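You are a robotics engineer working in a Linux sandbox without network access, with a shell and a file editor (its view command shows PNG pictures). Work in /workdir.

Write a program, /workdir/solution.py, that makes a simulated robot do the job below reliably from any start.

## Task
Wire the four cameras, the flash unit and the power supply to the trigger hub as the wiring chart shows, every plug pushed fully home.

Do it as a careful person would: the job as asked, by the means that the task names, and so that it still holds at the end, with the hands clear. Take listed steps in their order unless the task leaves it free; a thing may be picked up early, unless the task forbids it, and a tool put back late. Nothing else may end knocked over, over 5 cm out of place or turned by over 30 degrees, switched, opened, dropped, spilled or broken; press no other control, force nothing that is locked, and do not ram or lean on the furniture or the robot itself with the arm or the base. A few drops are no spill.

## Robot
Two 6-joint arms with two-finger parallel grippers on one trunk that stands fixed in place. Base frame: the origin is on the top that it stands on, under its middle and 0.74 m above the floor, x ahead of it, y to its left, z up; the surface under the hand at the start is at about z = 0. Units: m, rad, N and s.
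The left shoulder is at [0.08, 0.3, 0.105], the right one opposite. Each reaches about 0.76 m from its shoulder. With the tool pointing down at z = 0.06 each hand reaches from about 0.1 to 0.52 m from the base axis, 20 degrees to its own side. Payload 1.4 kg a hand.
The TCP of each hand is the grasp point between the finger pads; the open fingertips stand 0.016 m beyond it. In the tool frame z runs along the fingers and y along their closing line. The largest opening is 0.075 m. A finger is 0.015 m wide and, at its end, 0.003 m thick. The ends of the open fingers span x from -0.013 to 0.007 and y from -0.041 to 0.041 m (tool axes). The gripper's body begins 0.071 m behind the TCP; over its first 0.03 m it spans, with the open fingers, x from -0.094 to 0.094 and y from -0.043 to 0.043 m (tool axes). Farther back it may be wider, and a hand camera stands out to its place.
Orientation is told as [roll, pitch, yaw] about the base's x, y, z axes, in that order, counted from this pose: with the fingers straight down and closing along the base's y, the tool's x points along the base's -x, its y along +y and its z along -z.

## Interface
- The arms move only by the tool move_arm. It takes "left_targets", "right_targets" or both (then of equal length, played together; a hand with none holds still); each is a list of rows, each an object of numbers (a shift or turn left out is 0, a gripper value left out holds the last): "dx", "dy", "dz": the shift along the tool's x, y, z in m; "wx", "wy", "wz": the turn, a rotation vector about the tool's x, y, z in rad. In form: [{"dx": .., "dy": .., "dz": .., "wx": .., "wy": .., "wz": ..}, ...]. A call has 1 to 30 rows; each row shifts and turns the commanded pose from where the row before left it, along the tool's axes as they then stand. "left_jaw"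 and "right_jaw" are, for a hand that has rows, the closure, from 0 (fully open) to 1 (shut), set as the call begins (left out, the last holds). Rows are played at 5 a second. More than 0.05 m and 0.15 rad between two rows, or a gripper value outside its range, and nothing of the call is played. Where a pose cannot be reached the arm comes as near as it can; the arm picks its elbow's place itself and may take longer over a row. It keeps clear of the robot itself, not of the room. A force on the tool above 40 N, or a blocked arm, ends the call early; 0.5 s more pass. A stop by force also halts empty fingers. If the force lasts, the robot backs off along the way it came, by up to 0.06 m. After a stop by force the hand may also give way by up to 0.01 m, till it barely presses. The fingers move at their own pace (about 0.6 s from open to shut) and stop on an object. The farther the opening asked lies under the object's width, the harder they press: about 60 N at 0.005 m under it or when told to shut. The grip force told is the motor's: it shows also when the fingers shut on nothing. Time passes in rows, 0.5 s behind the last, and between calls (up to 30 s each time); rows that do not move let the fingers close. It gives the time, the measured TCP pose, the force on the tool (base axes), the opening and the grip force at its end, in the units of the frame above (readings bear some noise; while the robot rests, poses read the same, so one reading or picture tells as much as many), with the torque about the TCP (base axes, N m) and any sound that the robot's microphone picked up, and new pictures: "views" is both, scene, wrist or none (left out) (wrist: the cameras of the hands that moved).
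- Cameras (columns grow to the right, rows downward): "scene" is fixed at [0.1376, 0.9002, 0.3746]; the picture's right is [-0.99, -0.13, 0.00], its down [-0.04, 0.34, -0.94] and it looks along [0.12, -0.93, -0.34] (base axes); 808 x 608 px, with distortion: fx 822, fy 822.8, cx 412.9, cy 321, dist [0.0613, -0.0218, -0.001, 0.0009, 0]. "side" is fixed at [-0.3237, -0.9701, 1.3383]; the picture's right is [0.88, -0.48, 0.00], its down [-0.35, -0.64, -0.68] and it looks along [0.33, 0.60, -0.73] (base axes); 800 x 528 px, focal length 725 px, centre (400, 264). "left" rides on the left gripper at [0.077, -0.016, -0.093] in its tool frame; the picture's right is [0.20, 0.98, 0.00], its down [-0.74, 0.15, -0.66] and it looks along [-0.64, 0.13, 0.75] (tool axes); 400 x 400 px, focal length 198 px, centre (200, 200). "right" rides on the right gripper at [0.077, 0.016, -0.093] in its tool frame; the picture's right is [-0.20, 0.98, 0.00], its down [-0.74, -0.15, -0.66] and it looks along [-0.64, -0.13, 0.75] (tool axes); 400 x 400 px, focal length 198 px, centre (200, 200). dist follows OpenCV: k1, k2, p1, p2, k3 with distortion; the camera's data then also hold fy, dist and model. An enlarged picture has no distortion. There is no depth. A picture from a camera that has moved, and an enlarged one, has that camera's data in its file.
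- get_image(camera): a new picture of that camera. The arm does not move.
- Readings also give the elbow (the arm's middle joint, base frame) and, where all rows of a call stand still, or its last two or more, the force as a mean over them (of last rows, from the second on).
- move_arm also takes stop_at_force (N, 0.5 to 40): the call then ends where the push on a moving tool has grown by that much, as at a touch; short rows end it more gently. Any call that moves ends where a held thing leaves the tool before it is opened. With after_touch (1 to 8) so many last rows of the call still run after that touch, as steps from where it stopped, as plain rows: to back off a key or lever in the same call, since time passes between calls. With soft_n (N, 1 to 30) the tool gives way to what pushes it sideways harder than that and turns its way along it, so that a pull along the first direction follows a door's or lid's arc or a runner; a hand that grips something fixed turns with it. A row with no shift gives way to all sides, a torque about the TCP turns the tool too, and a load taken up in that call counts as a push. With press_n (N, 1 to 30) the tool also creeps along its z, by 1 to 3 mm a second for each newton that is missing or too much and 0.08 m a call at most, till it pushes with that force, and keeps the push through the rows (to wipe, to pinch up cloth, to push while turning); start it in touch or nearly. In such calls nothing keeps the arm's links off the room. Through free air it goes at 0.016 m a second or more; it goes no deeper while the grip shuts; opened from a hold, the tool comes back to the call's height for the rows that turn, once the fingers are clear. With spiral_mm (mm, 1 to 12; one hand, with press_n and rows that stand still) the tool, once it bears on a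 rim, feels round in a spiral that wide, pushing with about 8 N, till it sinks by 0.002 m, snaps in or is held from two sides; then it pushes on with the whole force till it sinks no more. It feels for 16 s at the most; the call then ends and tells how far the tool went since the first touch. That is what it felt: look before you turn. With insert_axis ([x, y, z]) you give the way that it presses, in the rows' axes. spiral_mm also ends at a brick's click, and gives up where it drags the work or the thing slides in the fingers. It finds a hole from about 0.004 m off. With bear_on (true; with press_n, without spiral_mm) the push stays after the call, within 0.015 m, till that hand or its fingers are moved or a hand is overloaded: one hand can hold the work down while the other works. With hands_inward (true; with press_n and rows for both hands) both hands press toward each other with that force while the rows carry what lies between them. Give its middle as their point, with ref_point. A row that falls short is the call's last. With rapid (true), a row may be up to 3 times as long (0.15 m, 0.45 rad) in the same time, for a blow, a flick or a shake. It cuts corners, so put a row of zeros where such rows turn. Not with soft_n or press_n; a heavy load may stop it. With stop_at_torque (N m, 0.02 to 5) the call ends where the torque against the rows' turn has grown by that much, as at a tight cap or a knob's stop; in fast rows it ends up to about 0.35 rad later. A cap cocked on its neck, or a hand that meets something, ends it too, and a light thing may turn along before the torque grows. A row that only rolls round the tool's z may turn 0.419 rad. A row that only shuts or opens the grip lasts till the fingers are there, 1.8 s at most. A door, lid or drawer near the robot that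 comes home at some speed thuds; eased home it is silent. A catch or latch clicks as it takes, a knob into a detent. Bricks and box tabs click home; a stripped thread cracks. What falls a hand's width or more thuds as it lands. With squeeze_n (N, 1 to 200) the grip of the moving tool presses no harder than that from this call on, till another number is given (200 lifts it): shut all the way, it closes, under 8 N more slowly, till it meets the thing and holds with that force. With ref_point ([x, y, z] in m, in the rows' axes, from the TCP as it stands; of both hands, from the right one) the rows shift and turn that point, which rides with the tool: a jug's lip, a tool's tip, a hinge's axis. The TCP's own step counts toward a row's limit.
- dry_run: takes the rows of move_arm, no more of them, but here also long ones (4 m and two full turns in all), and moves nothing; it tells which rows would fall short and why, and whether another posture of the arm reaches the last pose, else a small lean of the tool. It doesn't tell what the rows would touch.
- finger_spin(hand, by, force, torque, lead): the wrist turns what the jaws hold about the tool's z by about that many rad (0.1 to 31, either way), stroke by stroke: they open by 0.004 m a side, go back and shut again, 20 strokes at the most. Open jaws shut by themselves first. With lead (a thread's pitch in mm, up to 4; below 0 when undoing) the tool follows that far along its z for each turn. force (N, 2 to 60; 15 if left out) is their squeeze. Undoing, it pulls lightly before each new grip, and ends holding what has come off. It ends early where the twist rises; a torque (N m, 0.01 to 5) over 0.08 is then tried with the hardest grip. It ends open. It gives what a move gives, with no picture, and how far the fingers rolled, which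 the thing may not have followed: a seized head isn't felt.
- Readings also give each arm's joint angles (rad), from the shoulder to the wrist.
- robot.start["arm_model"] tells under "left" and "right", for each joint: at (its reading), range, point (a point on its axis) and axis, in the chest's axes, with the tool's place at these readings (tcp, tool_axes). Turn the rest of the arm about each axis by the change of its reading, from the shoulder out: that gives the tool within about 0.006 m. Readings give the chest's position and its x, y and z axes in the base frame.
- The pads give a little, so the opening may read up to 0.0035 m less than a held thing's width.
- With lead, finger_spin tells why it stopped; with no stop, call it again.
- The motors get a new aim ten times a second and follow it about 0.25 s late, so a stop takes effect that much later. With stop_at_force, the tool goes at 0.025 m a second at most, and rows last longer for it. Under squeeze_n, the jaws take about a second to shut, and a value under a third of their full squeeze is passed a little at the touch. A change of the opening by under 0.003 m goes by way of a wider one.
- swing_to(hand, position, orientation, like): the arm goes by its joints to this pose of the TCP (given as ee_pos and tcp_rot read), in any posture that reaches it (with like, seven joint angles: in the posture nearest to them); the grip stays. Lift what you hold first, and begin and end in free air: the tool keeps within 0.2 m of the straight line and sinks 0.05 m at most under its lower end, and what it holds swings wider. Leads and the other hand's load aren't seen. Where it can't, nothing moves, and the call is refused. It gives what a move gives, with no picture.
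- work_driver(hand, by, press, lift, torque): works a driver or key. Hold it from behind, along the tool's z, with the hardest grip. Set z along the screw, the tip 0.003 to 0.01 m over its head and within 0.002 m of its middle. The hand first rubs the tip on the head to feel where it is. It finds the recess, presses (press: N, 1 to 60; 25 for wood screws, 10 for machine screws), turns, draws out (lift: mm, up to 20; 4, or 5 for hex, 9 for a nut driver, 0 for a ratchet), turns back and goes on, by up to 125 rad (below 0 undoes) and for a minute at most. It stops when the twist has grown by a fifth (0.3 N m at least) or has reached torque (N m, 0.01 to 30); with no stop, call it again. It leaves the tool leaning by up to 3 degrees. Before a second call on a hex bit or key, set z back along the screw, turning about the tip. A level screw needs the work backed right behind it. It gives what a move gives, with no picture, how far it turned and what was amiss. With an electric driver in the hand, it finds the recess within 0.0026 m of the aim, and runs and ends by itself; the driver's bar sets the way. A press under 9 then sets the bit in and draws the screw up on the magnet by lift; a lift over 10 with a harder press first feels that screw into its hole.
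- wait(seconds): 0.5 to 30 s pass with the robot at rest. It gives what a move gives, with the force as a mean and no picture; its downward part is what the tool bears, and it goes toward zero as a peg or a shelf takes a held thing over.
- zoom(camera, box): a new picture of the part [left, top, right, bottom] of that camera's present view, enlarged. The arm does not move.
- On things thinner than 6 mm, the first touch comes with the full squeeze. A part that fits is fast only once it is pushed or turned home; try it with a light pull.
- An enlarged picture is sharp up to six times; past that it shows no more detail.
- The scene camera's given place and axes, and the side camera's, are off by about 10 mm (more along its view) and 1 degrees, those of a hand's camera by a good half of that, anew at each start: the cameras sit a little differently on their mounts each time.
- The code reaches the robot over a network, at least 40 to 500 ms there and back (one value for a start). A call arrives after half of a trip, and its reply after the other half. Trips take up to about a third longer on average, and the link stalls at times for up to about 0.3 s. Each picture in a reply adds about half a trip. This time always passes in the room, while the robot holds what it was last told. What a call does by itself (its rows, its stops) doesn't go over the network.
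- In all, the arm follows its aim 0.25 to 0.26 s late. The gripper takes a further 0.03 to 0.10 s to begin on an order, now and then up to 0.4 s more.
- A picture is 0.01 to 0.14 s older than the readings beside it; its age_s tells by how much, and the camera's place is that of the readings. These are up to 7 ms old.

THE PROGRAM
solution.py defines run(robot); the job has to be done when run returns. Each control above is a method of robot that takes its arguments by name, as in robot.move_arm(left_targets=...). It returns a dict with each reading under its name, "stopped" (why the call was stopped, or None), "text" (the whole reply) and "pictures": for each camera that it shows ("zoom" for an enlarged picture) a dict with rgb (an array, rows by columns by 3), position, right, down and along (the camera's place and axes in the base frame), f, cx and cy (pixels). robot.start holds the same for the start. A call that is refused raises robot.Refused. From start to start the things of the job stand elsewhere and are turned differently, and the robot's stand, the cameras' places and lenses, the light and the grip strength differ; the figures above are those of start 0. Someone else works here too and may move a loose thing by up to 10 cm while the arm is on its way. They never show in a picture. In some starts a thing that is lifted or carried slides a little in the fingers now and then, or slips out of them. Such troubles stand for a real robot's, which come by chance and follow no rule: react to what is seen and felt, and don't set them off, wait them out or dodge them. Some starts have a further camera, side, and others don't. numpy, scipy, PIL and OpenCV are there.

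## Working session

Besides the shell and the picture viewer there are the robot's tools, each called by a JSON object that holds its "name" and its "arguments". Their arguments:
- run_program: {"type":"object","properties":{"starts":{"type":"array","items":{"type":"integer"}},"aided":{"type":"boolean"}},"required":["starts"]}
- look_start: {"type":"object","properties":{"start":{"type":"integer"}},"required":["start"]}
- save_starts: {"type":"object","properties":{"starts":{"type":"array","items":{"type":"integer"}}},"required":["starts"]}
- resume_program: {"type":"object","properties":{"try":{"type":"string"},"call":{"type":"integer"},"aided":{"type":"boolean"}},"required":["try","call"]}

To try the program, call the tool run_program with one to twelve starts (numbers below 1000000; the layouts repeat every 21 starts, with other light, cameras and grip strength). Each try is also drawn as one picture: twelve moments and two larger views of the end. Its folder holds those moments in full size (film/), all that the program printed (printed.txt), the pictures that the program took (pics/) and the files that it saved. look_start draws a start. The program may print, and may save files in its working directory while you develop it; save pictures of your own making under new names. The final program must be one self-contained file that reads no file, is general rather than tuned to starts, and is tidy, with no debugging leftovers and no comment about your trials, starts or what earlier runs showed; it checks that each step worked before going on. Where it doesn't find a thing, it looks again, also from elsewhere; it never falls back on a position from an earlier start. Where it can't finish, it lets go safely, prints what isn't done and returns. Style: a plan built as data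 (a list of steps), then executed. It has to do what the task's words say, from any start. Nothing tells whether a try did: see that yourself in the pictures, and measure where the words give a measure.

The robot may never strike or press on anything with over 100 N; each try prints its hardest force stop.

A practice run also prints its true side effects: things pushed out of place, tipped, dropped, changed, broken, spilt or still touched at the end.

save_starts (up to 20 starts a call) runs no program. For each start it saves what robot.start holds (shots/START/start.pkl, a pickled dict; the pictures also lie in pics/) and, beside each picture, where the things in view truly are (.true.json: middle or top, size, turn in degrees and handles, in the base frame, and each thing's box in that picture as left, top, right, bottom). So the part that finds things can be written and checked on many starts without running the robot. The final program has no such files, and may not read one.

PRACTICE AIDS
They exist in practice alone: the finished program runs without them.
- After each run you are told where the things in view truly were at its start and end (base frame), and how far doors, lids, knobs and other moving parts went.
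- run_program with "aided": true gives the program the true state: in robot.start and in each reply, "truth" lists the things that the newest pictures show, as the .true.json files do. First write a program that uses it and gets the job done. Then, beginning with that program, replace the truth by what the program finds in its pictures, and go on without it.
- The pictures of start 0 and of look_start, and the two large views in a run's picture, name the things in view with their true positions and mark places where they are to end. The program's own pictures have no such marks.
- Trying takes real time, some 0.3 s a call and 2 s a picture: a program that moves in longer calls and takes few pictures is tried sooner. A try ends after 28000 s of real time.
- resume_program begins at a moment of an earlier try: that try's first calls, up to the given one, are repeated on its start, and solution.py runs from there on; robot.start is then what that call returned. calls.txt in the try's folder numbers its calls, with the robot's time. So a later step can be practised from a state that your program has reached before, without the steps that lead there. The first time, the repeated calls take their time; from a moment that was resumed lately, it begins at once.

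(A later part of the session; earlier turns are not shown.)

```bash
cd /workdir && cat src/a_geometry.py src/b_hand.py
```

```text
"""Wire the cameras, the flash unit and the power supply to the trigger hub.

The hands' cameras are first calibrated against what they see. From then on all poses are given
in the row's frame: x into the devices' front faces, y to the left from the hub's middle, z up
from the table.
"""
import itertools
from dataclasses import dataclass

import cv2
import numpy as np
from numpy.lib.stride_tricks import sliding_window_view
from scipy import ndimage
from scipy.optimize import linear_sum_assignment
from scipy.spatial.transform import Rotation

MM = 0.001
AHEAD, LEFT, UP = np.eye(3)
FINGERS_DOWN = np.diag([-1.0, 1.0, -1.0])


class Trouble(Exception):
    """A step did not go as planned."""


# ---------------------------------------------------------------- geometry

def turn(vector):
    return cv2.Rodrigues(np.asarray(vector, float).reshape(3, 1))[0]


def turn_vector(matrix):
    return Rotation.from_matrix(matrix[:3, :3]).as_rotvec()


def frame(position=(0, 0, 0), rotation=np.eye(3)):
    pose = np.eye(4)
    pose[:3, :3], pose[:3, 3] = rotation, position
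    return pose


def nudge(step):
    """The frame of a shift and a rotation vector, given as six numbers."""
    return frame(step[:3], turn(step[3:]))


def inverse(pose):
    return frame(-pose[:3, :3].T @ pose[:3, 3], pose[:3, :3].T)


def apply(pose, points):
    return np.asarray(points) @ pose[:3, :3].T + pose[:3, 3]


def shifted(pose, shift):
    return frame(pose[:3, 3] + shift, pose[:3, :3])


def difference(goal, pose):
    """Shift and rotation vector that take pose to goal."""
    return np.r_[goal[:3, 3] - pose[:3, 3], turn_vector(goal[:3, :3] @ pose[:3, :3].T)]


def tool_pose(position, roll_pitch_yaw):
    return frame(position, Rotation.from_euler("xyz", roll_pitch_yaw).as_matrix() @ FINGERS_DOWN)


def picture_pose(picture):
    axes = np.array([picture["right"], picture["down"], picture["along"]]).T
    return frame(picture["position"], Rotation.from_matrix(axes).as_matrix())


def unit(vectors):
    return vectors / np.maximum(np.linalg.norm(vectors, axis=-1, keepdims=True), 1e-12)


def wrap(angle):
    return (angle + np.pi) % (2 * np.pi) - np.pi


def heading(pose):
    return np.arctan2(pose[1, 0], pose[0, 0])


def level(pose):
    return frame(pose[:3, 3], turn(heading(pose) * UP))


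def grid(origin, down, across):
    """Points origin + d + a, with a row for each d in down and a column for each a in across."""
    return origin + np.asarray(down)[:, None] + np.asarray(across)[None]


def peak(values):
    return np.unravel_index(np.argmax(values), values.shape)


# ---------------------------------------------------------------- an arm's model

SAG = np.array([0.0, 3.3, 0.9, 6.7, 10.9, 7.6]) * 1e-3  # rad a link yields for each N m
HAND_WEIGHT, HAND_CENTRE = 10.0, np.array([0.01, 0.0, -0.12])


class Chain:
    """An arm's joints, and what calibration has found out about them and the hand's camera."""

    def __init__(self, start, name):
        model = start["arm_model"][name]
        chest = frame(start["chest position"], np.array(start["chest axes"]).T)
        self.moving = [i for i, (low, high) in enumerate(model["range"]) if high > low]
        self.home = np.array(model["at"])[self.moving]
        self.limits = np.array(model["range"])[self.moving]
        self.points = apply(chest, np.array(model["point"])[self.moving])
        self.axes = unit(np.array(model["axis"])[self.moving] @ chest[:3, :3].T)
        self.twists = np.zeros((6, 4, 4))
        self.twists[:, :3, :3] = np.cross(np.eye(3), self.axes[:, None])
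        self.twists[:, :3, 3] = np.cross(self.points, self.axes)
        tool_axes = Rotation.from_matrix(np.array(model["tool_axes"]).T).as_matrix()
        self.tool = chest @ frame(model["tcp"], tool_axes)
        self.lens = (inverse(tool_pose(start[name + "_ee_pos"], start[name + "_tcp_rot"]))
                     @ picture_pose(start["pictures"][name]))
        self.world = np.eye(4)
        self.errors = np.zeros(15)  # joint offsets, the camera's shift and turn, the arm's shift

    @property
    def mount(self):
        """The camera's frame in the tool's."""
        return self.lens @ nudge(self.errors[6:12])

    @property
    def base(self):
        return self.world @ frame(self.errors[12:])

    def forward(self, angles):
        """The tool's pose as the robot would read it, and its Jacobian; also for many postures."""
        turned = (angles - self.home)[..., None, None]
        steps = (np.eye(4) + np.sin(turned) * self.twists
                 + (1 - np.cos(turned)) * (self.twists @ self.twists))
        for joint in range(1, 6):
            steps[..., joint, :, :] = steps[..., joint - 1, :, :] @ steps[..., joint, :, :]
        pose = steps[..., 5, :, :] @ self.tool
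        axes = (steps[..., :3, :3] @ self.axes[..., None])[..., 0]
        points = (steps[..., :3, :3] @ self.points[..., None])[..., 0] + steps[..., :3, 3]
        columns = np.concatenate([np.cross(axes, pose[..., None, :3, 3] - points), axes], axis=-1)
        return pose, np.swapaxes(columns, -1, -2)

    def solve(self, goal, angles):
        """Joint angles for a pose as it would be read, starting from the given ones."""
        for _ in range(30):
            pose, jacobian = self.forward(angles)
            error = difference(goal, pose)
            if np.abs(error).max() < 1e-6:
                break
            step = np.linalg.solve(jacobian.T @ jacobian + 1e-6 * np.eye(6), jacobian.T @ error)
            angles = angles + step * min(1.0, 0.3 / np.abs(step).max())
        return angles

    def margin(self, angles):
        """How far the nearest joint is from an end of its range."""
        return min((angles - self.limits[:, 0]).min(), (self.limits[:, 1] - angles).min())

    def torques(self, angles, force, point):
        """The joint torques of a force that acts at a point of the tool."""
        pose, jacobian = self.forward(angles)
        moment = np.cross(pose[..., :3, :3] @ point, force)
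        wrench = np.concatenate(np.broadcast_arrays(force, moment), axis=-1)
        return np.sum(jacobian * wrench[..., None], axis=-2)

    def bend(self, angles):
        """By how much the links stand off the joints' readings."""
        return self.errors[:6] + SAG * self.torques(angles, -HAND_WEIGHT * UP, HAND_CENTRE)

    def true_pose(self, angles):
        return self.base @ self.forward(angles + self.bend(angles))[0]

    def true_angles(self, goal, angles):
        """The joint readings, near the given ones, at which the tool truly stands at goal."""
        links = self.solve(inverse(self.base) @ goal, angles + self.errors[:6])
        return links - self.bend(links - self.bend(links))


class View:
    """A picture of a hand's camera, with the arm's state when it was taken."""

    def __init__(self, picture, chain, angles):
        self.rgb = np.ascontiguousarray(picture["rgb"])
        self.focal = picture["f"]
        self.centre = np.array([picture["cx"], picture["cy"]]) - 0.5
        self.chain, self.angles = chain, angles
        self.free = np.ones(self.rgb.shape[:2], np.float32)  # 0 where the gripper is in the way
        self.locate()

    def locate(self):
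        self.tool = self.chain.true_pose(self.angles)
        self.pose = self.tool @ self.chain.mount
        self.eye = self.pose[:3, 3]

    def pixels(self, local):
        """Where points given in the camera's axes show."""
        return local[..., :2] / np.maximum(local[..., 2:], 1e-3) * self.focal + self.centre

    def project(self, points):
        return self.pixels(apply(inverse(self.pose), points))

    def directions(self, pixels):
        """Unit rays through pixels, in the camera's axes."""
        flat = (np.asarray(pixels, float) - self.centre) / self.focal
        return unit(np.concatenate([flat, np.ones_like(flat[..., :1])], axis=-1))

    def unwarp(self, points):
        """The colours at a grid of points in space, and where they can be seen."""
        pixels = self.project(points).astype(np.float32)
        return (cv2.remap(self.rgb, pixels, None, cv2.INTER_LINEAR).astype(np.float32),
                cv2.remap(self.free, pixels, None, cv2.INTER_LINEAR) > 0.99)


# ---------------------------------------------------------------- moving a hand

ROW_KEYS = ("dx", "dy", "dz", "wx", "wy", "wz")
FULL_OPENING = 0.075
JOINT_STIFFNESS = np.array([80.0, 80.0, 80.0, 10.0, 10.0, 10.0])  # N m / rad
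SHIVERS = np.array(list(itertools.product((1, -1), repeat=6))) * (0.013, 0.027, 0.025, 0.025, 0.023, 0.014)
FADING = np.linspace(1, 0.25, 12)
SNAG = 6.5 * MM  # more than a free arm misses its aim by


class Hand:
    """One arm, commanded in true poses."""

    def __init__(self, robot, name):
        self.robot, self.name = robot, name
        self.side = 1 if name == "left" else -1
        self.chain = Chain(robot.start, name)
        self.read(robot.start)
        self.aim = self.angles
        self.last_high = self.angles  # the last posture well above the table
        self.snapped = False

    def read(self, reply):
        reading = tool_pose(reply[self.name + "_ee_pos"], reply[self.name + "_tcp_rot"])
        rough = np.array(reply[self.name + "_joint angles"])[self.chain.moving]
        self.angles = self.chain.solve(reading, rough)
        self.force = np.array(reply[self.name + "_wrist_force"])
        self.opening = reply[self.name + "_grip_width"]

    @property
    def pose(self):
        return self.chain.true_pose(self.angles)

    def angles_at(self, goal):
        return self.chain.true_angles(goal, self.angles)

    def route(self, goals, step=0.035, angles=None):
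        """Joint angles along straight lines through the goals, or None if they are out of reach."""
        angles = self.aim if angles is None else angles
        here, way = self.chain.true_pose(angles), []
        least = min(0.03, self.chain.margin(angles) - 0.005)
        for goal in goals:
            change = difference(goal, here)
            count = int(max(np.linalg.norm(change[:3]) / step, np.linalg.norm(change[3:]) / 0.12)) + 1
            for part in np.arange(1, count + 1) / count:
                pose = frame(here[:3, 3] + part * change[:3], turn(part * change[3:]) @ here[:3, :3])
                angles = self.chain.true_angles(pose, angles)
                missed = np.abs(difference(pose, self.chain.true_pose(angles))).max() > 3e-4
                if missed or self.chain.margin(angles) < least:
                    return None
                way.append(angles)
            here = goal
        return way

    def rows(self, way):
        poses = self.chain.forward(np.array([self.aim, *way]))[0]
        steps = [inverse(a) @ b for a, b in zip(poses, poses[1:])]
        return [dict(zip(ROW_KEYS, map(float, [*step[:3, 3], *turn_vector(step)]))) for step in steps]

    def can_reach(self, goals):
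        way = self.route(goals, step=0.06)
        if way is None:
            return False
        way = way[::-(len(way) // 30 + 1)][::-1]
        reply = self.robot.dry_run(**{self.name + "_targets": self.rows(way)})
        return "fall short" not in reply["text"]

    def play(self, way, opening=None):
        """Send joint angles as rows."""
        options = {} if opening is None else {self.name + "_jaw": 1 - opening / FULL_OPENING}
        for first in range(0, len(way), 30):
            part = way[first:first + 30]
            reply = self.robot.move_arm(**{self.name + "_targets": self.rows(part)}, **options)
            self.read(reply)
            self.snapped |= "snap" in reply["text"]
            self.aim = part[-1]
            if reply["stopped"] or "out of reach" in reply["text"]:
                self.aim = self.angles
                raise Trouble(f"the {self.name} arm stopped: {reply['stopped'] or 'out of reach'}")
            high = np.array(part)[self.chain.forward(np.array(part))[0][:, 2, 3] > 0.095]
            self.last_high = high[-1] if len(high) else self.last_high

    def plan(self, goals, step=0.035):
        way = self.route(goals, step)
        if way is None:
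            raise Trouble(f"a pose is out of the {self.name} arm's reach")
        return way

    def move(self, *goals, step=0.035, opening=None):
        self.play(self.plan(goals, step), opening)

    def shiver(self, way, point=np.zeros(3), fading=FADING):
        """The way with a shiver of the joints, which frees them from friction and fades at its end.

        The joints swing so that a given point of the tool stays nearly still.
        """
        moves = SHIVERS @ self.chain.torques(way[-1], np.eye(3), point).T
        swing = SHIVERS[np.linalg.norm(moves, axis=1).argmin()]
        centres = list(way[:-1]) + [way[-1]] * len(fading)
        sizes = np.r_[np.full(len(way) - 1, fading[0]), fading]
        return [centre + swing * size * (-1) ** i for i, (centre, size) in enumerate(zip(centres, sizes))] + way[-1:]

    def glide(self, *goals, step=0.035, opening=None):
        """Move through the goals, and end at the last one without friction holding the arm back."""
        way = self.plan(goals, step)
        self.play(way + self.shiver(way[-1:]), opening)

    def settle(self, *goals, step=0.035, opening=None, laden=False):
        """Glide through free air, and make up in later moves for what the arm misses its aim by.

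        A laden arm that misses it by much is held back by the lead.
        """
        for _ in range(3):
            self.glide(*goals, step=step, opening=opening)
            off = np.linalg.norm(self.chain.true_pose(self.aim)[:3, 3] - self.pose[:3, 3])
            if off > 0.003: say('      lag', round(off * 1000, 1), laden, self.force)  #DBG
            if laden and off > SNAG:
                raise Trouble("the lead is caught")
            self.aim = self.aim + np.clip(off / 0.003, 0.35, 0.9) * (self.angles - self.aim)
            if off < SNAG:
                break
            goals = goals[-1:]

    def ramp(self, aim, hold=2):
        count = int(np.abs(aim - self.aim).max() / 0.05) + 1
        self.play(list(np.linspace(self.aim, aim, count + 1)[1:]) + [aim] * hold)

    def grip(self, opening):
        self.play([self.aim] * 7, opening)

    def lean(self, force, point):
        """The change of aim with which the soft joints put a force on a point of the tool."""
        force = self.chain.base[:3, :3].T @ force
        return self.chain.torques(self.angles + self.chain.errors[:6], force, point) / JOINT_STIFFNESS

    def view(self, box=None):
        """A picture of the hand's camera, or an enlarged part of it."""
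        if box is None:
            picture = self.robot.get_image(camera=self.name)["pictures"][self.name]
        else:
            picture = self.robot.zoom(camera=self.name, box=[int(v) for v in box])["pictures"]["zoom"]
        return View(picture, self.chain, self.angles)

    def close_up(self, point, half):
        """An enlarged picture of a point's surroundings."""
        lens = self.robot.start["pictures"][self.name]
        local = apply(inverse(self.pose @ self.chain.mount), point)
        middle = np.round(local[:2] / local[2] * lens["f"] + (lens["cx"], lens["cy"]))
        middle = np.clip(middle, half, len(lens["rgb"]) - half)
        return self.view([*(middle - half), *(middle + half)])
```

```bash
cd /workdir && cat src/e_table.py src/f_plug.py; cat sm.sh; cat xdev.py; cat dev.py; cat u34.py
```

```text
# ---------------------------------------------------------------- the leads on the table

ROW_ENDS = (-0.331, 0.336)  # the y between which the devices stand
CABLE_LENGTH = 0.34


@dataclass(eq=False)
class Plug:
    """A loose plug. Its frame lies in the middle of its body's front, with x along the tip."""
    kind: Kind
    pose: np.ndarray
    score: float = 0.0
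    seen: bool = True  # whether pose is where it was last seen, rather than a guess

    @property
    def middle(self):
        return apply(self.pose, -BODY / 2 * AHEAD)

    @property
    def tail(self):
        return apply(self.pose, -(BODY + RELIEF) * AHEAD)


def plug_pose(middle, angle):
    return frame(middle, turn(angle * UP)) @ frame(BODY / 2 * AHEAD)


def ramp_up(values, low, high):
    return np.clip((values - low) / (high - low), 0, 1)


def lead_colours(colours, seen):
    """For each kind, how much each pixel has its lead's colour rather than the table's."""
    red, green, blue = np.moveaxis(np.log(colours + 8), -1, 0)
    warmth, redness = red - blue, red - green
    wood = seen & (warmth > 0.3) & (warmth < 1.4) & (redness > 0.05) & (redness < 0.5)
    if wood.sum() < 200:
        return {kind: np.zeros_like(red) for kind in KINDS}
    warmth, light = warmth / np.median(warmth[wood]), red - np.median(red[wood])
    return {DATA: ramp_up(warmth, 0.88, 0.5) * ramp_up(light, -0.15, -0.35),
            SYNC: ramp_up(warmth, 0.65, 0.35) * ramp_up(light, -0.35, -0.2),
            POWER: ramp_up(redness - np.median(redness[wood]), 0.12, 0.28)}


def behind_devices(points, eye):
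    """Whether the devices hide these points of the table from an eye in front of them."""
    part = eye[0] / np.minimum(eye[0] - points[..., 0], -1e-6)
    crossing = eye[1] + part * (points[..., 1] - eye[1])
    low, high = np.minimum(crossing, points[..., 1]), np.maximum(crossing, points[..., 1])
    return (points[..., 0] > -0.001) & (high > ROW_ENDS[0]) & (low < ROW_ENDS[1])


def plug_zones(kind, angle, pitch):
    """Averaging weights for a plug that points this way: its body, its cable and what is round it."""
    steps = np.arange(-int(0.034 / pitch), int(0.034 / pitch) + 1) * pitch
    y, x = np.meshgrid(steps, steps)
    along = (x * np.cos(angle) + y * np.sin(angle)) / MM
    aside = np.abs(y * np.cos(angle) - x * np.sin(angle)) / MM
    half, tip = kind.width / 2 / MM, kind.tip / MM
    core, flanks, cable, sides, neck, ahead = (zone / zone.sum() for zone in (
        (np.abs(along) < 13) & (aside < 3),
        (np.abs(along) < 13) & (aside > 3) & (aside < half - 0.5),
        (along > -32) & (along < -16) & (aside < 1.8),
        (np.abs(along) < 13) & (aside > half + 2.5) & (aside < half + 6),
        (along > -28) & (along < -18) & (aside > 5.5) & (aside < 9),
        (along > 16 + tip) & (along < 24 + tip) & (aside < 4)))
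    return np.array([0.2 * core + 0.8 * flanks, cable, 0.45 * sides + 0.35 * neck + 0.2 * ahead], np.float32)


class TableMap:
    """Where the leads' colours lie on the table, put together from views.

    colour comes from the best view of each place. lying is that part of it on which the
    other views agree, so that it leaves out what hangs in the air.
    """

    def __init__(self, views, low, high, pitch=1.25 * MM, height=0.005):
        self.low, self.pitch = np.array(low), pitch
        xs, ys = (np.arange(a, b, pitch) for a, b in zip(low, high))
        self.points = grid(height * UP, np.outer(xs, AHEAD), np.outer(ys, LEFT))
        weights, shares = [], []
        for view in views:
            colours, seen = view.unwarp(self.points)
            seen &= ~behind_devices(self.points, view.eye)
            sight = view.eye - self.points
            weights.append(seen * view.focal / 1000 * sight[..., 2] ** 2 / np.sum(sight ** 2, -1) ** 1.5)
            shares.append(lead_colours(colours, seen))
        weights = np.array(weights)
        total, good = np.sum(weights ** 6, axis=0) + 1e-9, weights > 0.3 * weights.max(axis=0)
        self.seen, self.colour, self.lying = total > 1e-5, {}, {}
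        for kind in KINDS:
            layers = np.array([share[kind] for share in shares])
            self.colour[kind] = (self.seen * np.sum(weights ** 6 * layers, axis=0) / total).astype(np.float32)
            agreed = np.where(good, ndimage.maximum_filter(layers, (1, 3, 3)), 1).min(axis=0)
            self.lying[kind] = np.minimum(self.colour[kind], agreed).astype(np.float32)

    def at(self, image, points):
        cells = (points[..., :2] - self.low) / self.pitch
        return ndimage.map_coordinates(image, np.moveaxis(cells, -1, 0), order=1)

    def plugs(self, kind, least=0.4, hints=()):
        """Everything that looks like a plug of this kind, the best first.

        hints are plugs, each with a factor for how much more likely one is to lie just so.
        """
        angles = np.linspace(-np.pi, np.pi, 72, endpoint=False)
        zones = np.array([plug_zones(kind, angle, self.pitch) for angle in angles])
        size = zones.shape[-1]
        filled = ndimage.uniform_filter(self.colour[kind], round(0.006 / self.pitch)) > 0.75

        def means(image, zone):
            windows = sliding_window_view(np.pad(image, size // 2), (size, size))[filled]
            return windows.reshape(-1, size ** 2) @ zones[:, zone].reshape(-1, size ** 2).T

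        body = means(0.6 * self.colour[kind] + 0.4 * self.lying[kind], 0)
        around = means(0.3 * self.colour[kind] + 0.7 * self.lying[kind], 2)
        scores = body * (0.7 + 0.3 * means(self.colour[kind], 1) - around)
        points, found = self.points[filled], []
        for plug, factor in hints:
            scores[np.ix_(np.linalg.norm(points - plug.middle, axis=1) < 0.015,
                          np.abs(wrap(angles - heading(plug.pose))) < 0.5)] *= factor
        best = scores.max(axis=1)
        while best.max(initial=0) > least:
            i = best.argmax()
            pose = plug_pose([*points[i, :2], kind.height / 2], angles[scores[i].argmax()])
            found.append(Plug(kind, pose, float(best[i])))
            local = np.abs(apply(inverse(pose), points) + BODY / 2 * AHEAD)
            best[(local[:, 0] < 0.026) & (local[:, 1] < 0.011)] = 0
        return found

    def follow(self, plug, others):
        """Follow a plug's cable. Gives the cost of reaching each of the other plugs along it."""
        step, bends = 0.005, np.array([0, -0.1, 0.1, -0.22, 0.22, -0.38, 0.38])
        cable = ndimage.maximum_filter(cv2.GaussianBlur(self.colour[plug.kind], (0, 0), 0.6), 2)
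        cable = np.where(self.seen, np.minimum(cable / 0.7, 1), 0.6)
        places = plug.tail[:2] + np.outer([-0.002, 0, 0.002], plug.pose[:2, 1])
        angles, costs = np.full(3, heading(plug.pose) + np.pi), np.zeros(3)
        arrivals = np.full(len(others), np.inf)
        for length in np.arange(step, CABLE_LENGTH + 0.05, step):
            angles = (angles[:, None] + bends).ravel()
            places = np.repeat(places, len(bends), 0) + step * np.c_[np.cos(angles), np.sin(angles)]
            costs = (costs[:, None] + 4 * bends ** 2).ravel() + 1 - self.at(cable, places)
            order = np.argsort(costs)
            cells = np.round(np.c_[places / 0.002, angles / 0.2]).astype(int)[order] @ (1, 1000, 10 ** 6)
            keep = order[np.sort(np.unique(cells, return_index=True)[1])[:300]]
            places, angles, costs = places[keep], angles[keep], costs[keep]
            for k, other in enumerate(others):
                ending = (np.sum((places - other.tail[:2]) ** 2, axis=1) / 0.005 ** 2
                          + wrap(angles - heading(other.pose)) ** 2 / 0.4 ** 2)
                arrivals[k] = min(arrivals[k], (costs + ending).min() + ((length - CABLE_LENGTH) / 0.015) ** 2)
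        return arrivals


# ---------------------------------------------------------------- a plug seen from close by

def plug_parts(kind):
    """Points whose hulls are a plug's body, strain relief, tip and the start of its cable."""
    def rings(*rings):
        turns = np.linspace(0, 2 * np.pi, 16, endpoint=False)
        return np.array([(x, r * np.cos(a), r * np.sin(a)) for x, r in rings for a in turns])

    rounding, signs = kind.rounding, np.array(list(itertools.product((-1, 1), repeat=3)))
    ball = rounding * unit(np.array(list(itertools.product((-1.0, 0.0, 1.0), repeat=3))))
    corners = signs * (np.array([BODY, kind.width, kind.height]) / 2 - rounding) - BODY / 2 * AHEAD
    tail = -BODY - RELIEF
    if kind is DATA:
        tip = signs * (kind.tip / 2, 6 * MM, 2.25 * MM) + kind.tip / 2 * AHEAD
    else:
        radius = (kind.hole[0] - 0.8 * MM) / 2
        tip = rings((0, radius), (kind.tip - radius, radius), (kind.tip, radius / 2))
    return ((corners[:, None] + ball).reshape(-1, 3), rings((-BODY, 3.7 * MM), (tail, 2.6 * MM)), tip,
            rings((tail, 2.5 * MM), (tail - 0.02, 6 * MM)))


def plug_outline(view, kind, pose):
    """Points on the outline of a plug's body and relief, with the outward normals in the picture."""
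    hulls = []
    for part in plug_parts(kind):
        pixels = view.project(apply(pose, part))
        order = cv2.convexHull(pixels.astype(np.float32), returnPoints=False)[:, 0]
        edges = np.roll(pixels[order], -1, axis=0) - pixels[order]
        hulls.append((part[order], pixels[order], edges, unit(edges)[:, ::-1] * (1, -1)))
    points, normals = [], []
    for (corners, _, edges, outward), covers, count in ((hulls[0], (1, 3), 120), (hulls[1], (0, 3), 40)):
        ends = np.r_[0, np.cumsum(np.linalg.norm(edges, axis=1))]
        where = np.interp((np.arange(count) + 0.5) / count * ends[-1], ends, np.arange(len(ends)))
        edge = where.astype(int)
        on_edge = corners[edge] + (where - edge)[:, None] * (np.roll(corners, -1, axis=0) - corners)[edge]
        pixels = view.project(apply(pose, on_edge))
        shown = np.all([np.sum((pixels[:, None] - hulls[k][1]) * hulls[k][3], axis=2).max(axis=1) > 1
                        for k in covers], axis=0)
        points.append(on_edge[shown])
        normals.append(outward[edge][shown])
    return np.concatenate(points), np.concatenate(normals)


def fit_plug(views, kind, guess, spread, reach=2.0):
    """Move a plug's outline onto the edges in the views. Gives its pose and how well that fits.

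    spread tells how far the guess may be off, along and about the plug's own axes;
    edges draw the outline from about reach mm away.
    """
    images = [cv2.GaussianBlur(np.log(view.rgb.astype(np.float32) + 15), (0, 0), 1.0) for view in views]
    change, offsets = np.zeros(6), np.linspace(-2.5, 2.5, 41)
    for width in np.r_[np.geomspace(reach, 0.25, 14), 0.25, 0.25]:
        pose, rows, targets, weights, fits = guess @ nudge(change), [], [], [], []
        for view, image in zip(views, images):
            points, normals = plug_outline(view, kind, pose)
            pixels = view.project(apply(pose, points))
            scale = view.focal * MM / np.linalg.norm(pose[:3, 3] - view.eye)
            lines = (pixels[:, None] + normals[:, None] * (offsets * width * scale)[:, None]).astype(np.float32)
            free = cv2.remap(view.free, lines, None, cv2.INTER_LINEAR) > 0.99
            profile = cv2.remap(image, lines, None, cv2.INTER_LINEAR, borderMode=cv2.BORDER_REPLICATE)
            slope = np.linalg.norm(np.gradient(profile, offsets * width, axis=1), axis=2)
            edge = free * slope ** 2 / (slope ** 2 + 0.6 ** 2)
            pull = edge ** 2 * np.exp(-offsets ** 2 / 2)
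            moves = [view.project(apply(guess @ nudge(change + 1e-5 * axis), points)) - pixels
                     for axis in np.eye(6)]
            rows.append(np.sum(np.array(moves) * normals, axis=2).T / 1e-5 / scale)
            targets.append(pull @ offsets * width / (pull.sum(axis=1) + 1e-9))
            weights.append(free[:, 20] * pull.max(axis=1) / (pull.max(axis=1) + 0.1) / (0.5 + width) ** 2)
            fits.append(edge[free[:, 20], 16:25].max(axis=1))
        rows, targets, weights, fits = map(np.concatenate, (rows, targets, weights, fits))
        prior = 1 / np.square(spread)
        change = change + np.linalg.solve(rows.T * weights @ rows + np.diag(prior),
                                          rows.T @ (weights * targets) - prior * change)
    return guess @ nudge(change), float(fits.mean()) if len(fits) > 10 else 0.0


def find_plug(view, plug):
    """The pose of a loose plug in a close view of where it should be, or None."""
    kind, middle = plug.kind, plug.middle[:2]
    found = TableMap([view], middle - 0.055, middle + 0.055, 0.8 * MM, 0.007).plugs(kind, 0.3)
    guesses = [other.pose for other in found if np.linalg.norm(other.middle - plug.middle) < 0.025][:2]
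    rolls = [(np.eye(4), 1.0)] + [(frame(0.003 * UP, turn(np.pi / 2 * AHEAD)), 0.8)] * (kind is DATA)
    colour = sum(lead_colours(view.rgb.astype(np.float32), view.free > 0.5).values())
    inside = np.array(list(itertools.product(np.linspace(-0.9, -0.1, 9), *[np.linspace(-0.3, 0.3, 5)] * 2)))
    best, most = None, 0
    scores = []  #DBG
    for guess, (roll, trust) in itertools.product(guesses + [level(plug.pose)], rolls):
        pose, fit = fit_plug([view], kind, guess @ roll, (0.003, 0.003, 0.002, 0.2, 0.08, 0.1), 3.0)
        pixels = view.project(apply(pose, inside * (BODY, kind.width, kind.height)))
        score = trust * fit * np.mean(ndimage.map_coordinates(colour, pixels.T[::-1], order=1) > 0.3) ** 3
        scores.append(round(float(score), 2))  #DBG
        off = np.linalg.norm(apply(pose, -BODY / 2 * AHEAD) - plug.middle)
        if score > 0.2 and off < 0.025 and score / (1 + (off / 0.015) ** 2) > most:
            best, most = pose, score / (1 + (off / 0.015) ** 2)
    say('   hover', *([] if best is None else [show(inverse(plug.pose) @ best), 'z', round(best[2, 3] * 1000, 1)]), scores); keep('lost' if best is None else 'hover', view, kind, plug.pose if best is None else best)  #DBG
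    return best


#!/bin/bash
# sm.sh RUN [START]
for d in runs/$1_start${2:-*}; do echo "== $d"; grep -E "^order|^PLACE|HOME|TROUBLE|Error|Trouble|END|stopped|RELAY|NOT" $d/dbg.txt | cut -c1-${W:-150} | uniq -c | sed 's/^ *1 //' | awk '/HOME/{printf " -> %s\n",$NF; o=0; next} {if(o)printf "\n"; printf "%s",$0; o=1} END{print ""}'; done
import pickle,time,traceback,zlib
_f=open('dbg.txt','w'); _k=open('keep.pkl','wb'); _t0=time.time()
np.set_printoptions(precision=1,suppress=True,linewidth=200)
def say(*a): print(*a,file=_f,flush=True)
def show(P): return f'{P[:3,3]*1000} {np.degrees(turn_vector(P))}'
def _plain(o):
    if isinstance(o,View): return dict(T='View',rgb=o.rgb,focal=o.focal,centre=o.centre,angles=o.angles,tool=o.tool,pose=o.pose,eye=o.eye,free=np.packbits(o.free>0.99),chain=dict(o.chain.__dict__))
    if isinstance(o,Kind): return dict(T='Kind',name=o.name)
    if isinstance(o,Socket): return dict(T='Socket',name=o.name)
    if isinstance(o,Plug): return dict(T='Plug',kind=o.kind.name,pose=o.pose,score=o.score)
    if isinstance(o,TableMap): return None
    if isinstance(o,(list,tuple)): return [_plain(x) for x in o]
    return o
_n=[0]
def keep(tag,*a):
    pickle.dump((tag,_plain(a)),_k); _k.flush(); say(f'      [{_n[0]} {tag} t={time.time()-_t0:.0f}]') if tag in('table','lost') else None; _n[0]+=1
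_run=run
def run(robot):
    try: _run(robot)
    except Exception: say(traceback.format_exc())
    say('END',round(time.time()-_t0),'cpu',round(time.process_time()))
import pickle,glob,json,time,sys,copy,os
for _f in sorted(glob.glob('/workdir/src/[a-y]_*.py')): exec(compile(open(_f).read(),_f,'exec'))
np.set_printoptions(precision=2,suppress=True,linewidth=200)
from mont import mont
def load_survey(run):
    log=pickle.load(open(f'runs/{run}/log.pkl','rb')); st=log[0][1]
    ch={h:Chain(st,h) for h in('left','right')}; out={}
    for e in log[1:]:
        h=e[0].lstrip('f') if e[0][0]=='f' else e[0]; o=e[3]; c=ch[h]
        q=c.solve(tool_pose(o[h+'_ee_pos'],o[h+'_tcp_rot']),np.array(o[h+'_joint angles'])[c.moving])
        qc=c.solve(frame(e[1],e[2]),q); q=q-np.array([2.5,0.3,0,0.6,1.7,1.6])*MM*np.clip((qc-q)/0.004,-1,1)
        out.setdefault(e[0],[]).append([View(p,c,q) for p in [o['pictures'][h]]+e[4]])
    return st,ch,out
def truth_plugs(s):
    T={}
    for f in glob.glob(f'shots/{s%21}/pics/*.true.json'):
        for t in json.load(open(f))['things']:
            if 'plug' in t['name']: T[tuple(t['centre'])]=t
    return list(T.values())
RUNS=['011_start0','011_start3','010_start5','011_start6','011_start9','011_start11']
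def old_views(run):
    st,ch,S=load_survey(run); views=[];tips={};close=[]
    for h in ch:
        full=[v[0] for v in S[h]]; z=[v[1] for v in S[h][:6]]
        f=copy.copy(z[0]); f.rgb=np.zeros_like(f.rgb); f.rgb[40:]=S['f'+h][0][1].rgb[:-40]
        full[0].free=(~ndimage.binary_dilation(gripper_silhouette(full),iterations=3)).astype(np.float32)
        for vs in S[h]:
            for v in vs: mask_gripper(v,full[0])
        views+=full+z; close+=z; tips[ch[h]]=fingertip_rays(z+[f])
    return st,ch,S,views,tips,close
def overlay(v,kind,pose,k=1.25,txt=''):
    im=cv2.resize((v.rgb[...,::-1]*(0.75+0.25*v.free[...,None])).astype(np.uint8),None,fx=k,fy=k,interpolation=cv2.INTER_CUBIC)
    if pose is not None:
        P,N=plug_outline(v,kind,pose)
        for p in v.project(apply(pose,P)): cv2.circle(im,tuple(((p+.5)*k*16-8).astype(int)),10,(0,255,0),-1,cv2.LINE_AA,4)
        cv2.circle(im,tuple(((v.project(apply(pose,kind.tip*AHEAD))+.5)*k).astype(int)),2,(255,0,255),-1)
    im=np.ascontiguousarray(im[::-1,::-1]); cv2.putText(im,txt,(4,14),0,.45,(0,255,255)); return im
def say(*a): print(*a)
def keep(*a): pass
def show(P): return f'{P[:3,3]*1000} {np.degrees(turn_vector(P))}'
def _back(o):
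    K={k.name:k for k in KINDS}
    if isinstance(o,list): return [_back(x) for x in o]
    if not isinstance(o,dict): return o
    if o['T']=='View':
        v=View.__new__(View); v.__dict__.update(o); v.free=np.unpackbits(o['free']).reshape(400,400).astype(np.float32); v.chain=Chain.__new__(Chain); v.chain.__dict__.update(o['chain']); return v
    if o['T']=='Kind': return K[o['name']]
    if o['T']=='Socket': return next(s for s in SOCKETS if s.name==o['name'])
    if o['T']=='Plug': return Plug(K[o['kind']],o['pose'],o['score'])
def kept(run):
    f=open(glob.glob(f'runs/{run}*/keep.pkl')[0],'rb'); out=[]
    while 1:
        try: t,a=pickle.load(f); out.append((t,*_back(a)))
        except EOFError: return out
SURV=[0,1,2,4,7,8,12,13,16,18]
def survey_of(s,run='026'):
    _,views,tips=kept(f'{run}_start{s}/')[0] if 0 else kept_exact(f'{run}_start{s}')[0]
    n=len(views)//2; T={}
    for k in(0,1):
        c=views[k*n].chain; T[c]=tips[k]
        for v in views[k*n:(k+1)*n]: v.chain=c
    return views,T,[v for v in views if v.focal>300]
def kept_exact(run):
    f=open(f'runs/{run}/keep.pkl','rb'); out=[]
    while 1:
        try: t,a=pickle.load(f); out.append((t,*_back(a)))
        except EOFError: return out
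kept=kept_exact
def cal_of(s):
    fn=f'v/cal{s}.pkl'; views,T,close=survey_of(s)
    C=Calibration.__new__(Calibration); C.views,C.tips=views,T
    if not os.path.exists(fn): pickle.dump(matched_rays(views),open(fn,'wb'))
    C.pairs,C.rays=pickle.load(open(fn,'rb')); return C,close
def report(s,C):
    views=C.views; n=len(views)//2; out=f'{s:2d} '
    W=views[0].chain.world; R=inverse(W); out+=f'row {R[:3,3]*1000} {np.degrees(turn_vector(R))}'
    pts,rg,miss=C.crossings(); ok=(np.abs(miss)<0.002)&(rg.min(1)>0.05)&(rg.max(1)<0.4)
    for k in(0,1):
        own=ok&((C.pairs//n)==k).all(1); P=pts[own]
        t=P[(abs(P[:,2])<0.012)&(P[:,0]<-0.01)]; f=P[(abs(P[:,0])<0.012)&(P[:,2]>0.015)&(P[:,2]<0.075)&(abs(P[:,1])<0.33)]
        out+=f' | tab {np.median(t[:,2])*1000:.1f} ({len(t)}) face {np.median(f[:,0])*1000:.1f} ({len(f)})'
    # plugs against truth
    tv=[v for v in views if v.focal<300 and abs(heading(v.tool@frame(rotation=FINGERS_DOWN)))>1.1]
    M=TableMap(tv,*TABLE_AREA); A=[];B=[]
    TP=truth_plugs(s)
    for kind in KINDS:
        for p in M.plugs(kind,0.8):
            m=apply(p.pose,(kind.tip-BODY-RELIEF)/2*AHEAD); w=apply(R,m)
            t=min(TP,key=lambda t:np.linalg.norm(t['centre']-w))
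            if np.linalg.norm(t['centre']-w)<0.03: A.append(m[:2]); B.append(t['centre'][:2])
    A,B=np.array(A),np.array(B); a,b=A-A.mean(0),B-B.mean(0); z=(b@(1,1j)*np.conj(a@(1,1j))).sum()/np.sum(a**2)
    res=b@(1,1j)-a@(1,1j)*z/abs(z); org=B.mean(0)@(1,1j)-A.mean(0)@(1,1j)*z/abs(z)
    out+=f' | scale {abs(z):.4f} rms {np.sqrt(np.mean(abs(res)**2))*1000:.1f} org {org.real*1000:.1f} {org.imag*1000:.1f} {np.degrees(np.angle(z)):.2f}'
    print(out)
from dev import *
run=sys.argv[1]; K=kept(run); x0,x1,y0,y1=[float(a)/1000 for a in sys.argv[2:6]]; out=[]
for i in map(int,sys.argv[6:]):
    V=K[i][1]; c=np.array([(x0+x1)/2,(y0+y1)/2,0])
    V=sorted(V,key=lambda v:np.linalg.norm(v.project(c)-(200,150)))[:2]
    for v in V:
        pitch=max(x1-x0,y1-y0)/500
        pts=grid(0.005*UP,np.outer(np.arange(x1,x0,-pitch),AHEAD),np.outer(np.arange(y1,y0,-pitch),LEFT))
        im=cv2.remap(v.rgb,v.project(pts).astype(np.float32),None,cv2.INTER_CUBIC)[...,::-1]; im=np.ascontiguousarray((255*(im/255)**0.6).astype(np.uint8)); cv2.putText(im,str(i),(4,14),0,.5,(0,255,255)); out.append(im)
mont(out,'v/a.png',int(os.environ.get('C',3)))
```

```bash
cd /workdir && ./sm.sh 030 22; ./sm.sh 030 25; ./sm.sh 030 29; ./sm.sh 030 27; cat u35.py; cat maps.py; ls runs/030_start22 runs/030_start22/film
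```

```text
== runs/030_start22
order 10.52 [('yellow', -26), ('green', 95), ('power', 241), ('red', 210), ('blue', -168), ('flash', -290)]
PLACE data [-113.8  -88.8    5.5] 0 -> camera 3 from the left right -0.5 1000 -> 1
PLACE data [-85.  -23.8   5.5] 20 -> CAM 4 right -0.5 141 -> 1
RELAY power [-55.  172.5   6. ] -5 -> [-82.5 172.5   6. ] -6 left -0.5 0.026 0.0 POWER
PLACE data [-31.3  93.7   5.5] -25 -> camera 2 from the left left -0.5 154 -> 1
PLACE data [-62.5  33.7   5.5] -30 -> CAM 2 left -0.5 94 -> 1
PLACE power [-48.8 240.    6. ] -5 -> the supply's OUT left -0.5 75 -> 1
PLACE power [-76.3 171.2   6. ] -25 -> POWER left -0.5 9 -> 2
PLACE data [-116.3  141.2    5.5] -5 -> CAM 1 left -0.5 9
TROUBLE the lead is caught
PLACE data [-121.3  137.5    5.5] 0 -> CAM 1 left -0.5 5
TROUBLE the lead is caught
PLACE data [-110.   136.2    5.5] 0 -> CAM 1 left -0.5 11
TROUBLE the left arm stopped: stopped in row 12 (left hand): the held thing left the tool; the commanded pose is now the measured one
RELAY data [-101.3  213.7    5.5] 45 -> [-70.  213.7   5.5] 39 left -0.5 0.05 0 camera 1 from the left
RELAY data [-15.   47.5   5.5] -10 -> [-95.   60.    5.5] -10 left -0.5 0.076 0 CAM 1
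TROUBLE the plug lies otherwise than it seemed
TROUBLE no hand can take the plug as it lies
RELAY data [-15.   47.5   5.5] -5 -> [-95.   47.5   5.5] -7 left -0.5 0.076 0.4 CAM 1
TROUBLE the plug lies otherwise than it seemed
RELAY data [-60.  213.7   5.5] 55 -> [-57.5 251.2   5.5] 46 left -0.5 0.076 0 camera 1 from the left
RELAY data [-13.8  61.2   5.5] -15 -> [-95.   61.2   5.5] -21 left -0.5 0.076 0.8 CAM 1
TROUBLE the plug lies otherwise than it seemed
TROUBLE no hand can take the plug as it lies
RELAY data [-15.   56.2   5.5] -10 -> [-95.   68.7   5.5] -10 left -0.5 0.076 0 CAM 1
TROUBLE the plug lies otherwise than it seemed
      2 TROUBLE no hand can take the plug as it lies
RELAY data [-13.8  52.5   5.5] -5 -> [-95.   65.    5.5] -3 left -0.5 0.063 0 CAM 1
TROUBLE the plug is no longer where it was seen
      2 TROUBLE no hand can take the plug as it lies
NOT DONE 6
END 2273 cpu 131
== runs/030_start25
order 7.41 [('yellow', -23), ('red', 201), ('green', 89), ('power', 254), ('blue', -148), ('flash', -328)]
PLACE data [-66.3 -90.    5.5] -5 -> camera 3 from the left left -0.5 1000 -> 1
PLACE data [-58.8 -21.3   5.5] 0 -> CAM 4 left -0.5 144 -> 1
PLACE data [-48.8 133.7   5.5] -10 -> CAM 1 left -0.5 194 -> 1
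PLACE data [-37.5 200.    5.5] -10 -> camera 1 from the left left -0.5 140 -> 1
PLACE data [-122.5   86.2    5.5] 40 -> camera 2 from the left left -0.5 5
TROUBLE the lead is caught
TROUBLE clearing the left arm stopped: stopped in row 1 (left hand): the force on the tool passed its limit at 40 N (the readings are from after the s
PLACE data [-117.5   81.2    5.5] 45 -> camera 2 from the left left -0.5 2 -> 1
RELAY data [-21.3 -21.3   5.5] -5 -> [-57.5  -8.8   5.5] -35 left -0.5 0.05 0 CAM 2
PLACE data [-40.  -23.8   5.5] -25 -> CAM 2 left -0.5 36 -> 1
PLACE power [-101.3  253.7    6. ] -35 -> the supply's OUT left -0.5 35 -> 1
PLACE power [-111.3  185.     6. ] -40 -> POWER left -0.5 24 -> 1
PLACE data [-122.5 -215.     5.5] 10 -> camera 4 from the left right -0.5 59 -> 4
PLACE data [-120.  -137.5    5.5] 40 -> CAM 3 left -0.5 17 -> 1
PLACE sync [ -80.  -326.3    6. ] 10 -> FLASH right -0.5 102 -> 1
PLACE sync [ -78.8 -338.8    6. ] -60 -> the flash's SYNC right -0.5 114 -> 1
END 2628 cpu 112
== runs/030_start29
order 7.98 [('yellow', -43), ('green', 91), ('red', 207), ('power', 360), ('blue', -163), ('flash', -274)]
PLACE data [-102.5 -108.8    5.5] -5 -> camera 3 from the left right -0.5 1000 -> 1
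PLACE data [-87.5 -43.8   5.5] 30 -> CAM 4 right -0.5 121 -> 1
RELAY data [-51.3 138.7   5.5] 5 -> [-82.5 126.2   5.5] 2 left -0.5 0.026 0.0 CAM 1
PLACE data [-41.3  91.2   5.5] 0 -> camera 2 from the left left -0.5 151 -> 1
PLACE data [-37.5  26.2   5.5] -20 -> CAM 2 left -0.5 86 -> 1
PLACE data [-77.5 122.5   5.5] 0 -> CAM 1 left -0.5 38 -> 1
RELAY data [-53.8 205.    5.5] 25 -> [-57.5 230.    5.5] 34 left -0.5 0.05 0 camera 1 from the left
PLACE data [-56.3 223.7   5.5] 35 -> camera 1 from the left left -0.5 59 -> 1
PLACE power [-115.   291.2    6. ] -5 -> POWER left -0.5 75 -> 1
PLACE power [-101.3  328.7    6. ] 65 -> the supply's OUT left -0.5 108 -> 1
PLACE data [-126.3 -223.8    5.5] 40 -> camera 4 from the left right -0.5 68 -> 1
PLACE data [-162.5 -162.5    5.5] 35 -> CAM 3 right -0.5 21 -> 1
PLACE sync [ -41.3 -273.8    6. ] -5 -> FLASH right -0.5 46 -> 2
PLACE sync [ -51.3 -323.8    6. ] -50 -> the flash's SYNC right -0.6 96
TROUBLE the right arm stopped: stopped in row 12 (right hand): the arm was blocked; the commanded pose is now the measured one
RELAY sync [ -38.8 -315.     6. ] -45 -> [ -70. -340.    6.] -46 right -0.5 0.063 0 the flash's SYNC
TROUBLE the fingers did not get hold of the plug alone
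RELAY sync [ -38.8 -317.5    6. ] -50 -> [ -82.5 -317.5    6. ] -46 right -0.5 0.063 0 the flash's SYNC
TROUBLE the fingers did not get hold of the plug alone
RELAY sync [ -38.8 -317.5    6. ] -50 -> [ -82.5 -317.5    6. ] -46 right -0.5 0.063 0 the flash's SYNC
PLACE sync [ -80.  -318.8    6. ] -50 -> the flash's SYNC right -0.5 95 -> 1
END 2681 cpu 128
== runs/030_start27
order 6.69 [('yellow', -44), ('green', 91), ('blue', -43), ('flash', -313), ('red', 237), ('power', 350)]
PLACE data [ -35.  -110.     5.5] 0 -> camera 3 from the left right -0.5 1000 -> 1
PLACE data [-55.  -78.8   5.5] 10 -> CAM 4 right -0.5 86 -> 1
PLACE data [-105.    91.2    5.5] 20 -> camera 2 from the left left -0.5 156 -> 1
PLACE data [-57.5  11.2   5.5] -15 -> CAM 2 left -0.5 72 -> 1
PLACE data [-133.8 -102.5    5.5] -45 -> camera 4 from the left right -0.5 27 -> 1
RELAY data [-31.3  10.    5.5] 25 -> [-120.   -27.5    5.5] 46 left -0.5 0.063 0 CAM 3
TROUBLE the plug is no longer where it was seen
      5 TROUBLE no hand can take the plug as it lies
RELAY data [-31.3   8.7   5.5] 55 -> [-120.     8.7    5.5] 46 left 0 0.076 0.4 CAM 3
TROUBLE the plug lies otherwise than it seemed
RELAY data [-39.2  16.7   6.4] -2 -> [-120.   -20.8    5.5] 46 left -0.5 0.063 0 CAM 3
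TROUBLE the plug lies otherwise than it seemed
      3 TROUBLE no hand can take the plug as it lies
RELAY data [-32.5  12.5   5.5] 55 -> [-120.    -0.     5.5] 46 left 0 0.076 0.4 CAM 3
TROUBLE the plug lies otherwise than it seemed
RELAY data [-38.   16.3   6.8] -6 -> [-120.   -21.2    5.5] 46 left -0.5 0.063 0 CAM 3
TROUBLE the fingers did not get hold of the plug alone
RELAY data [-36.3  21.2   5.5] 20 -> [-120.   -28.8    5.5] 46 left -0.5 0.063 0 CAM 3
TROUBLE the fingers did not get hold of the plug alone
RELAY data [-43.8  18.7   5.5] 25 -> [-107.5  -31.3    5.5] 46 left -0.5 0.063 0 CAM 3
RELAY data [-62.5 -16.3   5.5] 35 -> [-107.5  -16.3    5.5] 46 left -0.5 0.026 0.0 CAM 3
NOT DONE 5
END 1844 cpu 163
from dev import *
from u8 import draw
RUN={0:'029_start0',1:'030_start22',2:'029_start2',3:'030_start24',4:'030_start25',5:'029_start5',6:'030_start27',7:'030_start28',8:'030_start29',9:'030_start30',10:'030_start31',11:'030_start32',12:'029_start12',13:'029_start13',14:'030_start35',16:'030_start37',18:'030_start39'}
def first(run):
    f=open(f'runs/{run}/keep.pkl','rb'); pickle.load(f); t,a=pickle.load(f); return (t,*dev._back(a))
import dev
if __name__=='__main__':
    out=[]
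    for s,run in RUN.items():
        e=first(run); M=TableMap(e[1],*TABLE_AREA); im=np.ascontiguousarray(draw(M,[])[45:335,130:830]); cv2.putText(im,str(s),(4,24),0,.8,(0,255,255),2); out.append(cv2.resize(im,None,fx=.72,fy=.72,interpolation=cv2.INTER_AREA))
    mont(out,'v/a.png',3)
from dev import *
from u8 import draw
run=sys.argv[1]; K=kept(run); T=[i for i,e in enumerate(K) if e[0]=='table']
sel=[int(a) for a in sys.argv[2:]] or T
out=[]
for i in sel[:16]:
    e=K[i]; M=TableMap(e[1],*TABLE_AREA); im=np.ascontiguousarray(draw(M,e[3])[55:300,130:800]); cv2.putText(im,str(i),(4,14),0,.5,(0,255,255)); out.append(cv2.resize(im,None,fx=.75,fy=.75,interpolation=cv2.INTER_AREA))
print(T); mont(out,'v/a.png',3)
runs/030_start22:
calls.txt
dbg.txt
film
film.png
keep.pkl
pics
printed.txt
solution.py

runs/030_start22/film:
00_0s.png
01_31s.png
02_72s.png
03_153s.png
04_227s.png
05_316s.png
06_441s.png
07_610s.png
08_804s.png
09_996s.png
10_1167s.png
11_1351s.png
```

View /workdir/start0/pics/000_side.png

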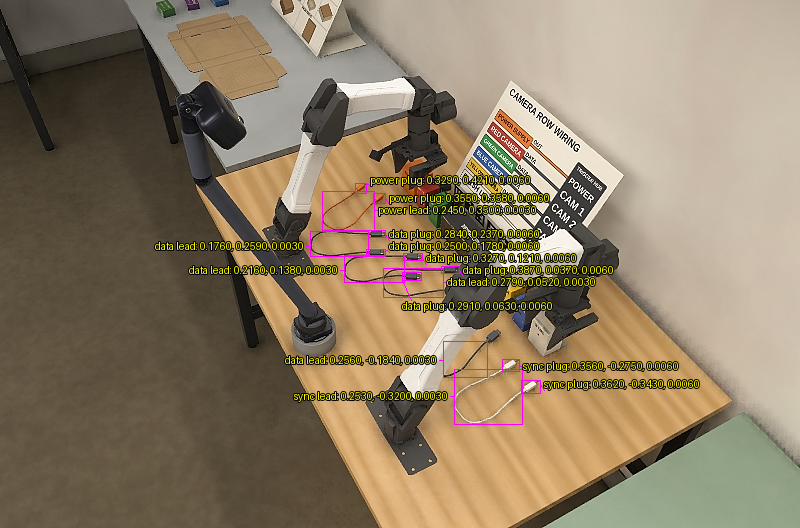

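```bash
cd /workdir && grep -n -A22 "PLACE data \[-122.5   86.2" runs/030_start25/dbg.txt | cut -c1-220; grep -n "table t=" runs/030_start25/dbg.txt | head -20; rm -f v/a.png; python maps.py 030_start25
```

```text
81:PLACE data [-122.5   86.2    5.5] 40 -> camera 2 from the left left -0.5 5
82-   hover [0.9 4.5 2.5] [ 1.3 -2.   4.3] z 8.0 [0.42, 0.3, 0.09, 0.0, 0.43, 0.29]
83-   parted [-0.  0.  0.] [ 2.2 -1.1  0.4] [ 1.2 -1.1 -0.5]
84-   down [ 4.6 -1.8  7.8] z 7.4 0.64 [-1.   0.2  5.7] [-3.6 -0.8 -5. ]
85-   down [ 5.3 -1.3  7. ] z 7.0 0.66 [-1.1  0.6  7.1] [-5.  -2.1 -5. ]
86-   down [ 4.9 -1.1  7.1] z 7.1 0.64 [-3.3  3.3  6.4] [-5.  -3.6 -5. ]
87-   closed 15.6 [-1.4  2.3  5.3]
88-   held [-0.4  0.4  0.5] [ 0.   2.1 -0.2] [0.62, 0.6, 0.59, 0.57, 0.48]
89-   held [-1.1 -0.1  1. ] [-0.  -1.3  0. ] [0.57, 0.5, 0.61, 0.52, 0.52]
90-      lag 8.3 True [-2.2 -1.6 -1. ]
91-TROUBLE the lead is caught
92-TROUBLE clearing the left arm stopped: stopped in row 1 (left hand): the force on the tool passed its limit at 40 N (the readings are from after the stop); the commanded pose is now the measured one
93-      [40 table t=1055]
94-leads [(165, -118, 81, 45, 1.09), (20, -43, -18, 25, 0.93), (300, -100, 252, -35, 1.14), (100, -108, 189, -30, 1.14), (-20, -131, -150, 5, 0.92), (-228, -121, -215, 10, 1.05), (-100, -80, -328, 10, 0.88), (-300, -68, 
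95-PLACE data [-117.5   81.2    5.5] 45 -> camera 2 from the left left -0.5 2
96-   hover [0.5 3.4 2.1] [ 0.1 -1.2  1.6] z 7.6 [0.52, 0.33, 0.52, 0.33]
97-   parted [-2.2  2.1  0. ] [0.4 0.6 0.6] [ 0.5 -0.7  0.1]
98-   down [1.5 1.4 0.8] z 7.6 0.76 [-1.2  2.3  0.1] [ 0.2 -0.6 -0.6]
99-   closed 16.1 [-2.4  1.4  0.8]
100-   held [-0.6  0.1  0.7] [-0.  -0.  -0.1] [0.9, 0.79, 0.9, 0.84, 0.84]
101-   held [-0.6  0.1  0.4] [-0.  -0.6  0. ] [0.75, 0.67, 0.78, 0.51, 0.71]
102-   held [-0.4  0.   0.1] [-0.  0.  0.] [0.79, 0.68, 0.8, 0.63, 0.74]
103-   socket [ 0.  -0.1 -0.1] 0.69 1.0
5:      [1 table t=248]
23:      [9 table t=428]
42:      [17 table t=573]
61:      [25 table t=723]
79:      [33 table t=868]
93:      [40 table t=1055]
112:      [48 table t=1213]
118:      [51 table t=1302]
138:      [59 table t=1470]
158:      [67 table t=1609]
178:      [75 table t=1753]
218:      [85 table t=2009]
241:      [93 table t=2234]
263:      [101 table t=2402]
[1, 9, 17, 25, 33, 40, 48, 51, 59, 67, 75, 85, 93, 101]
```

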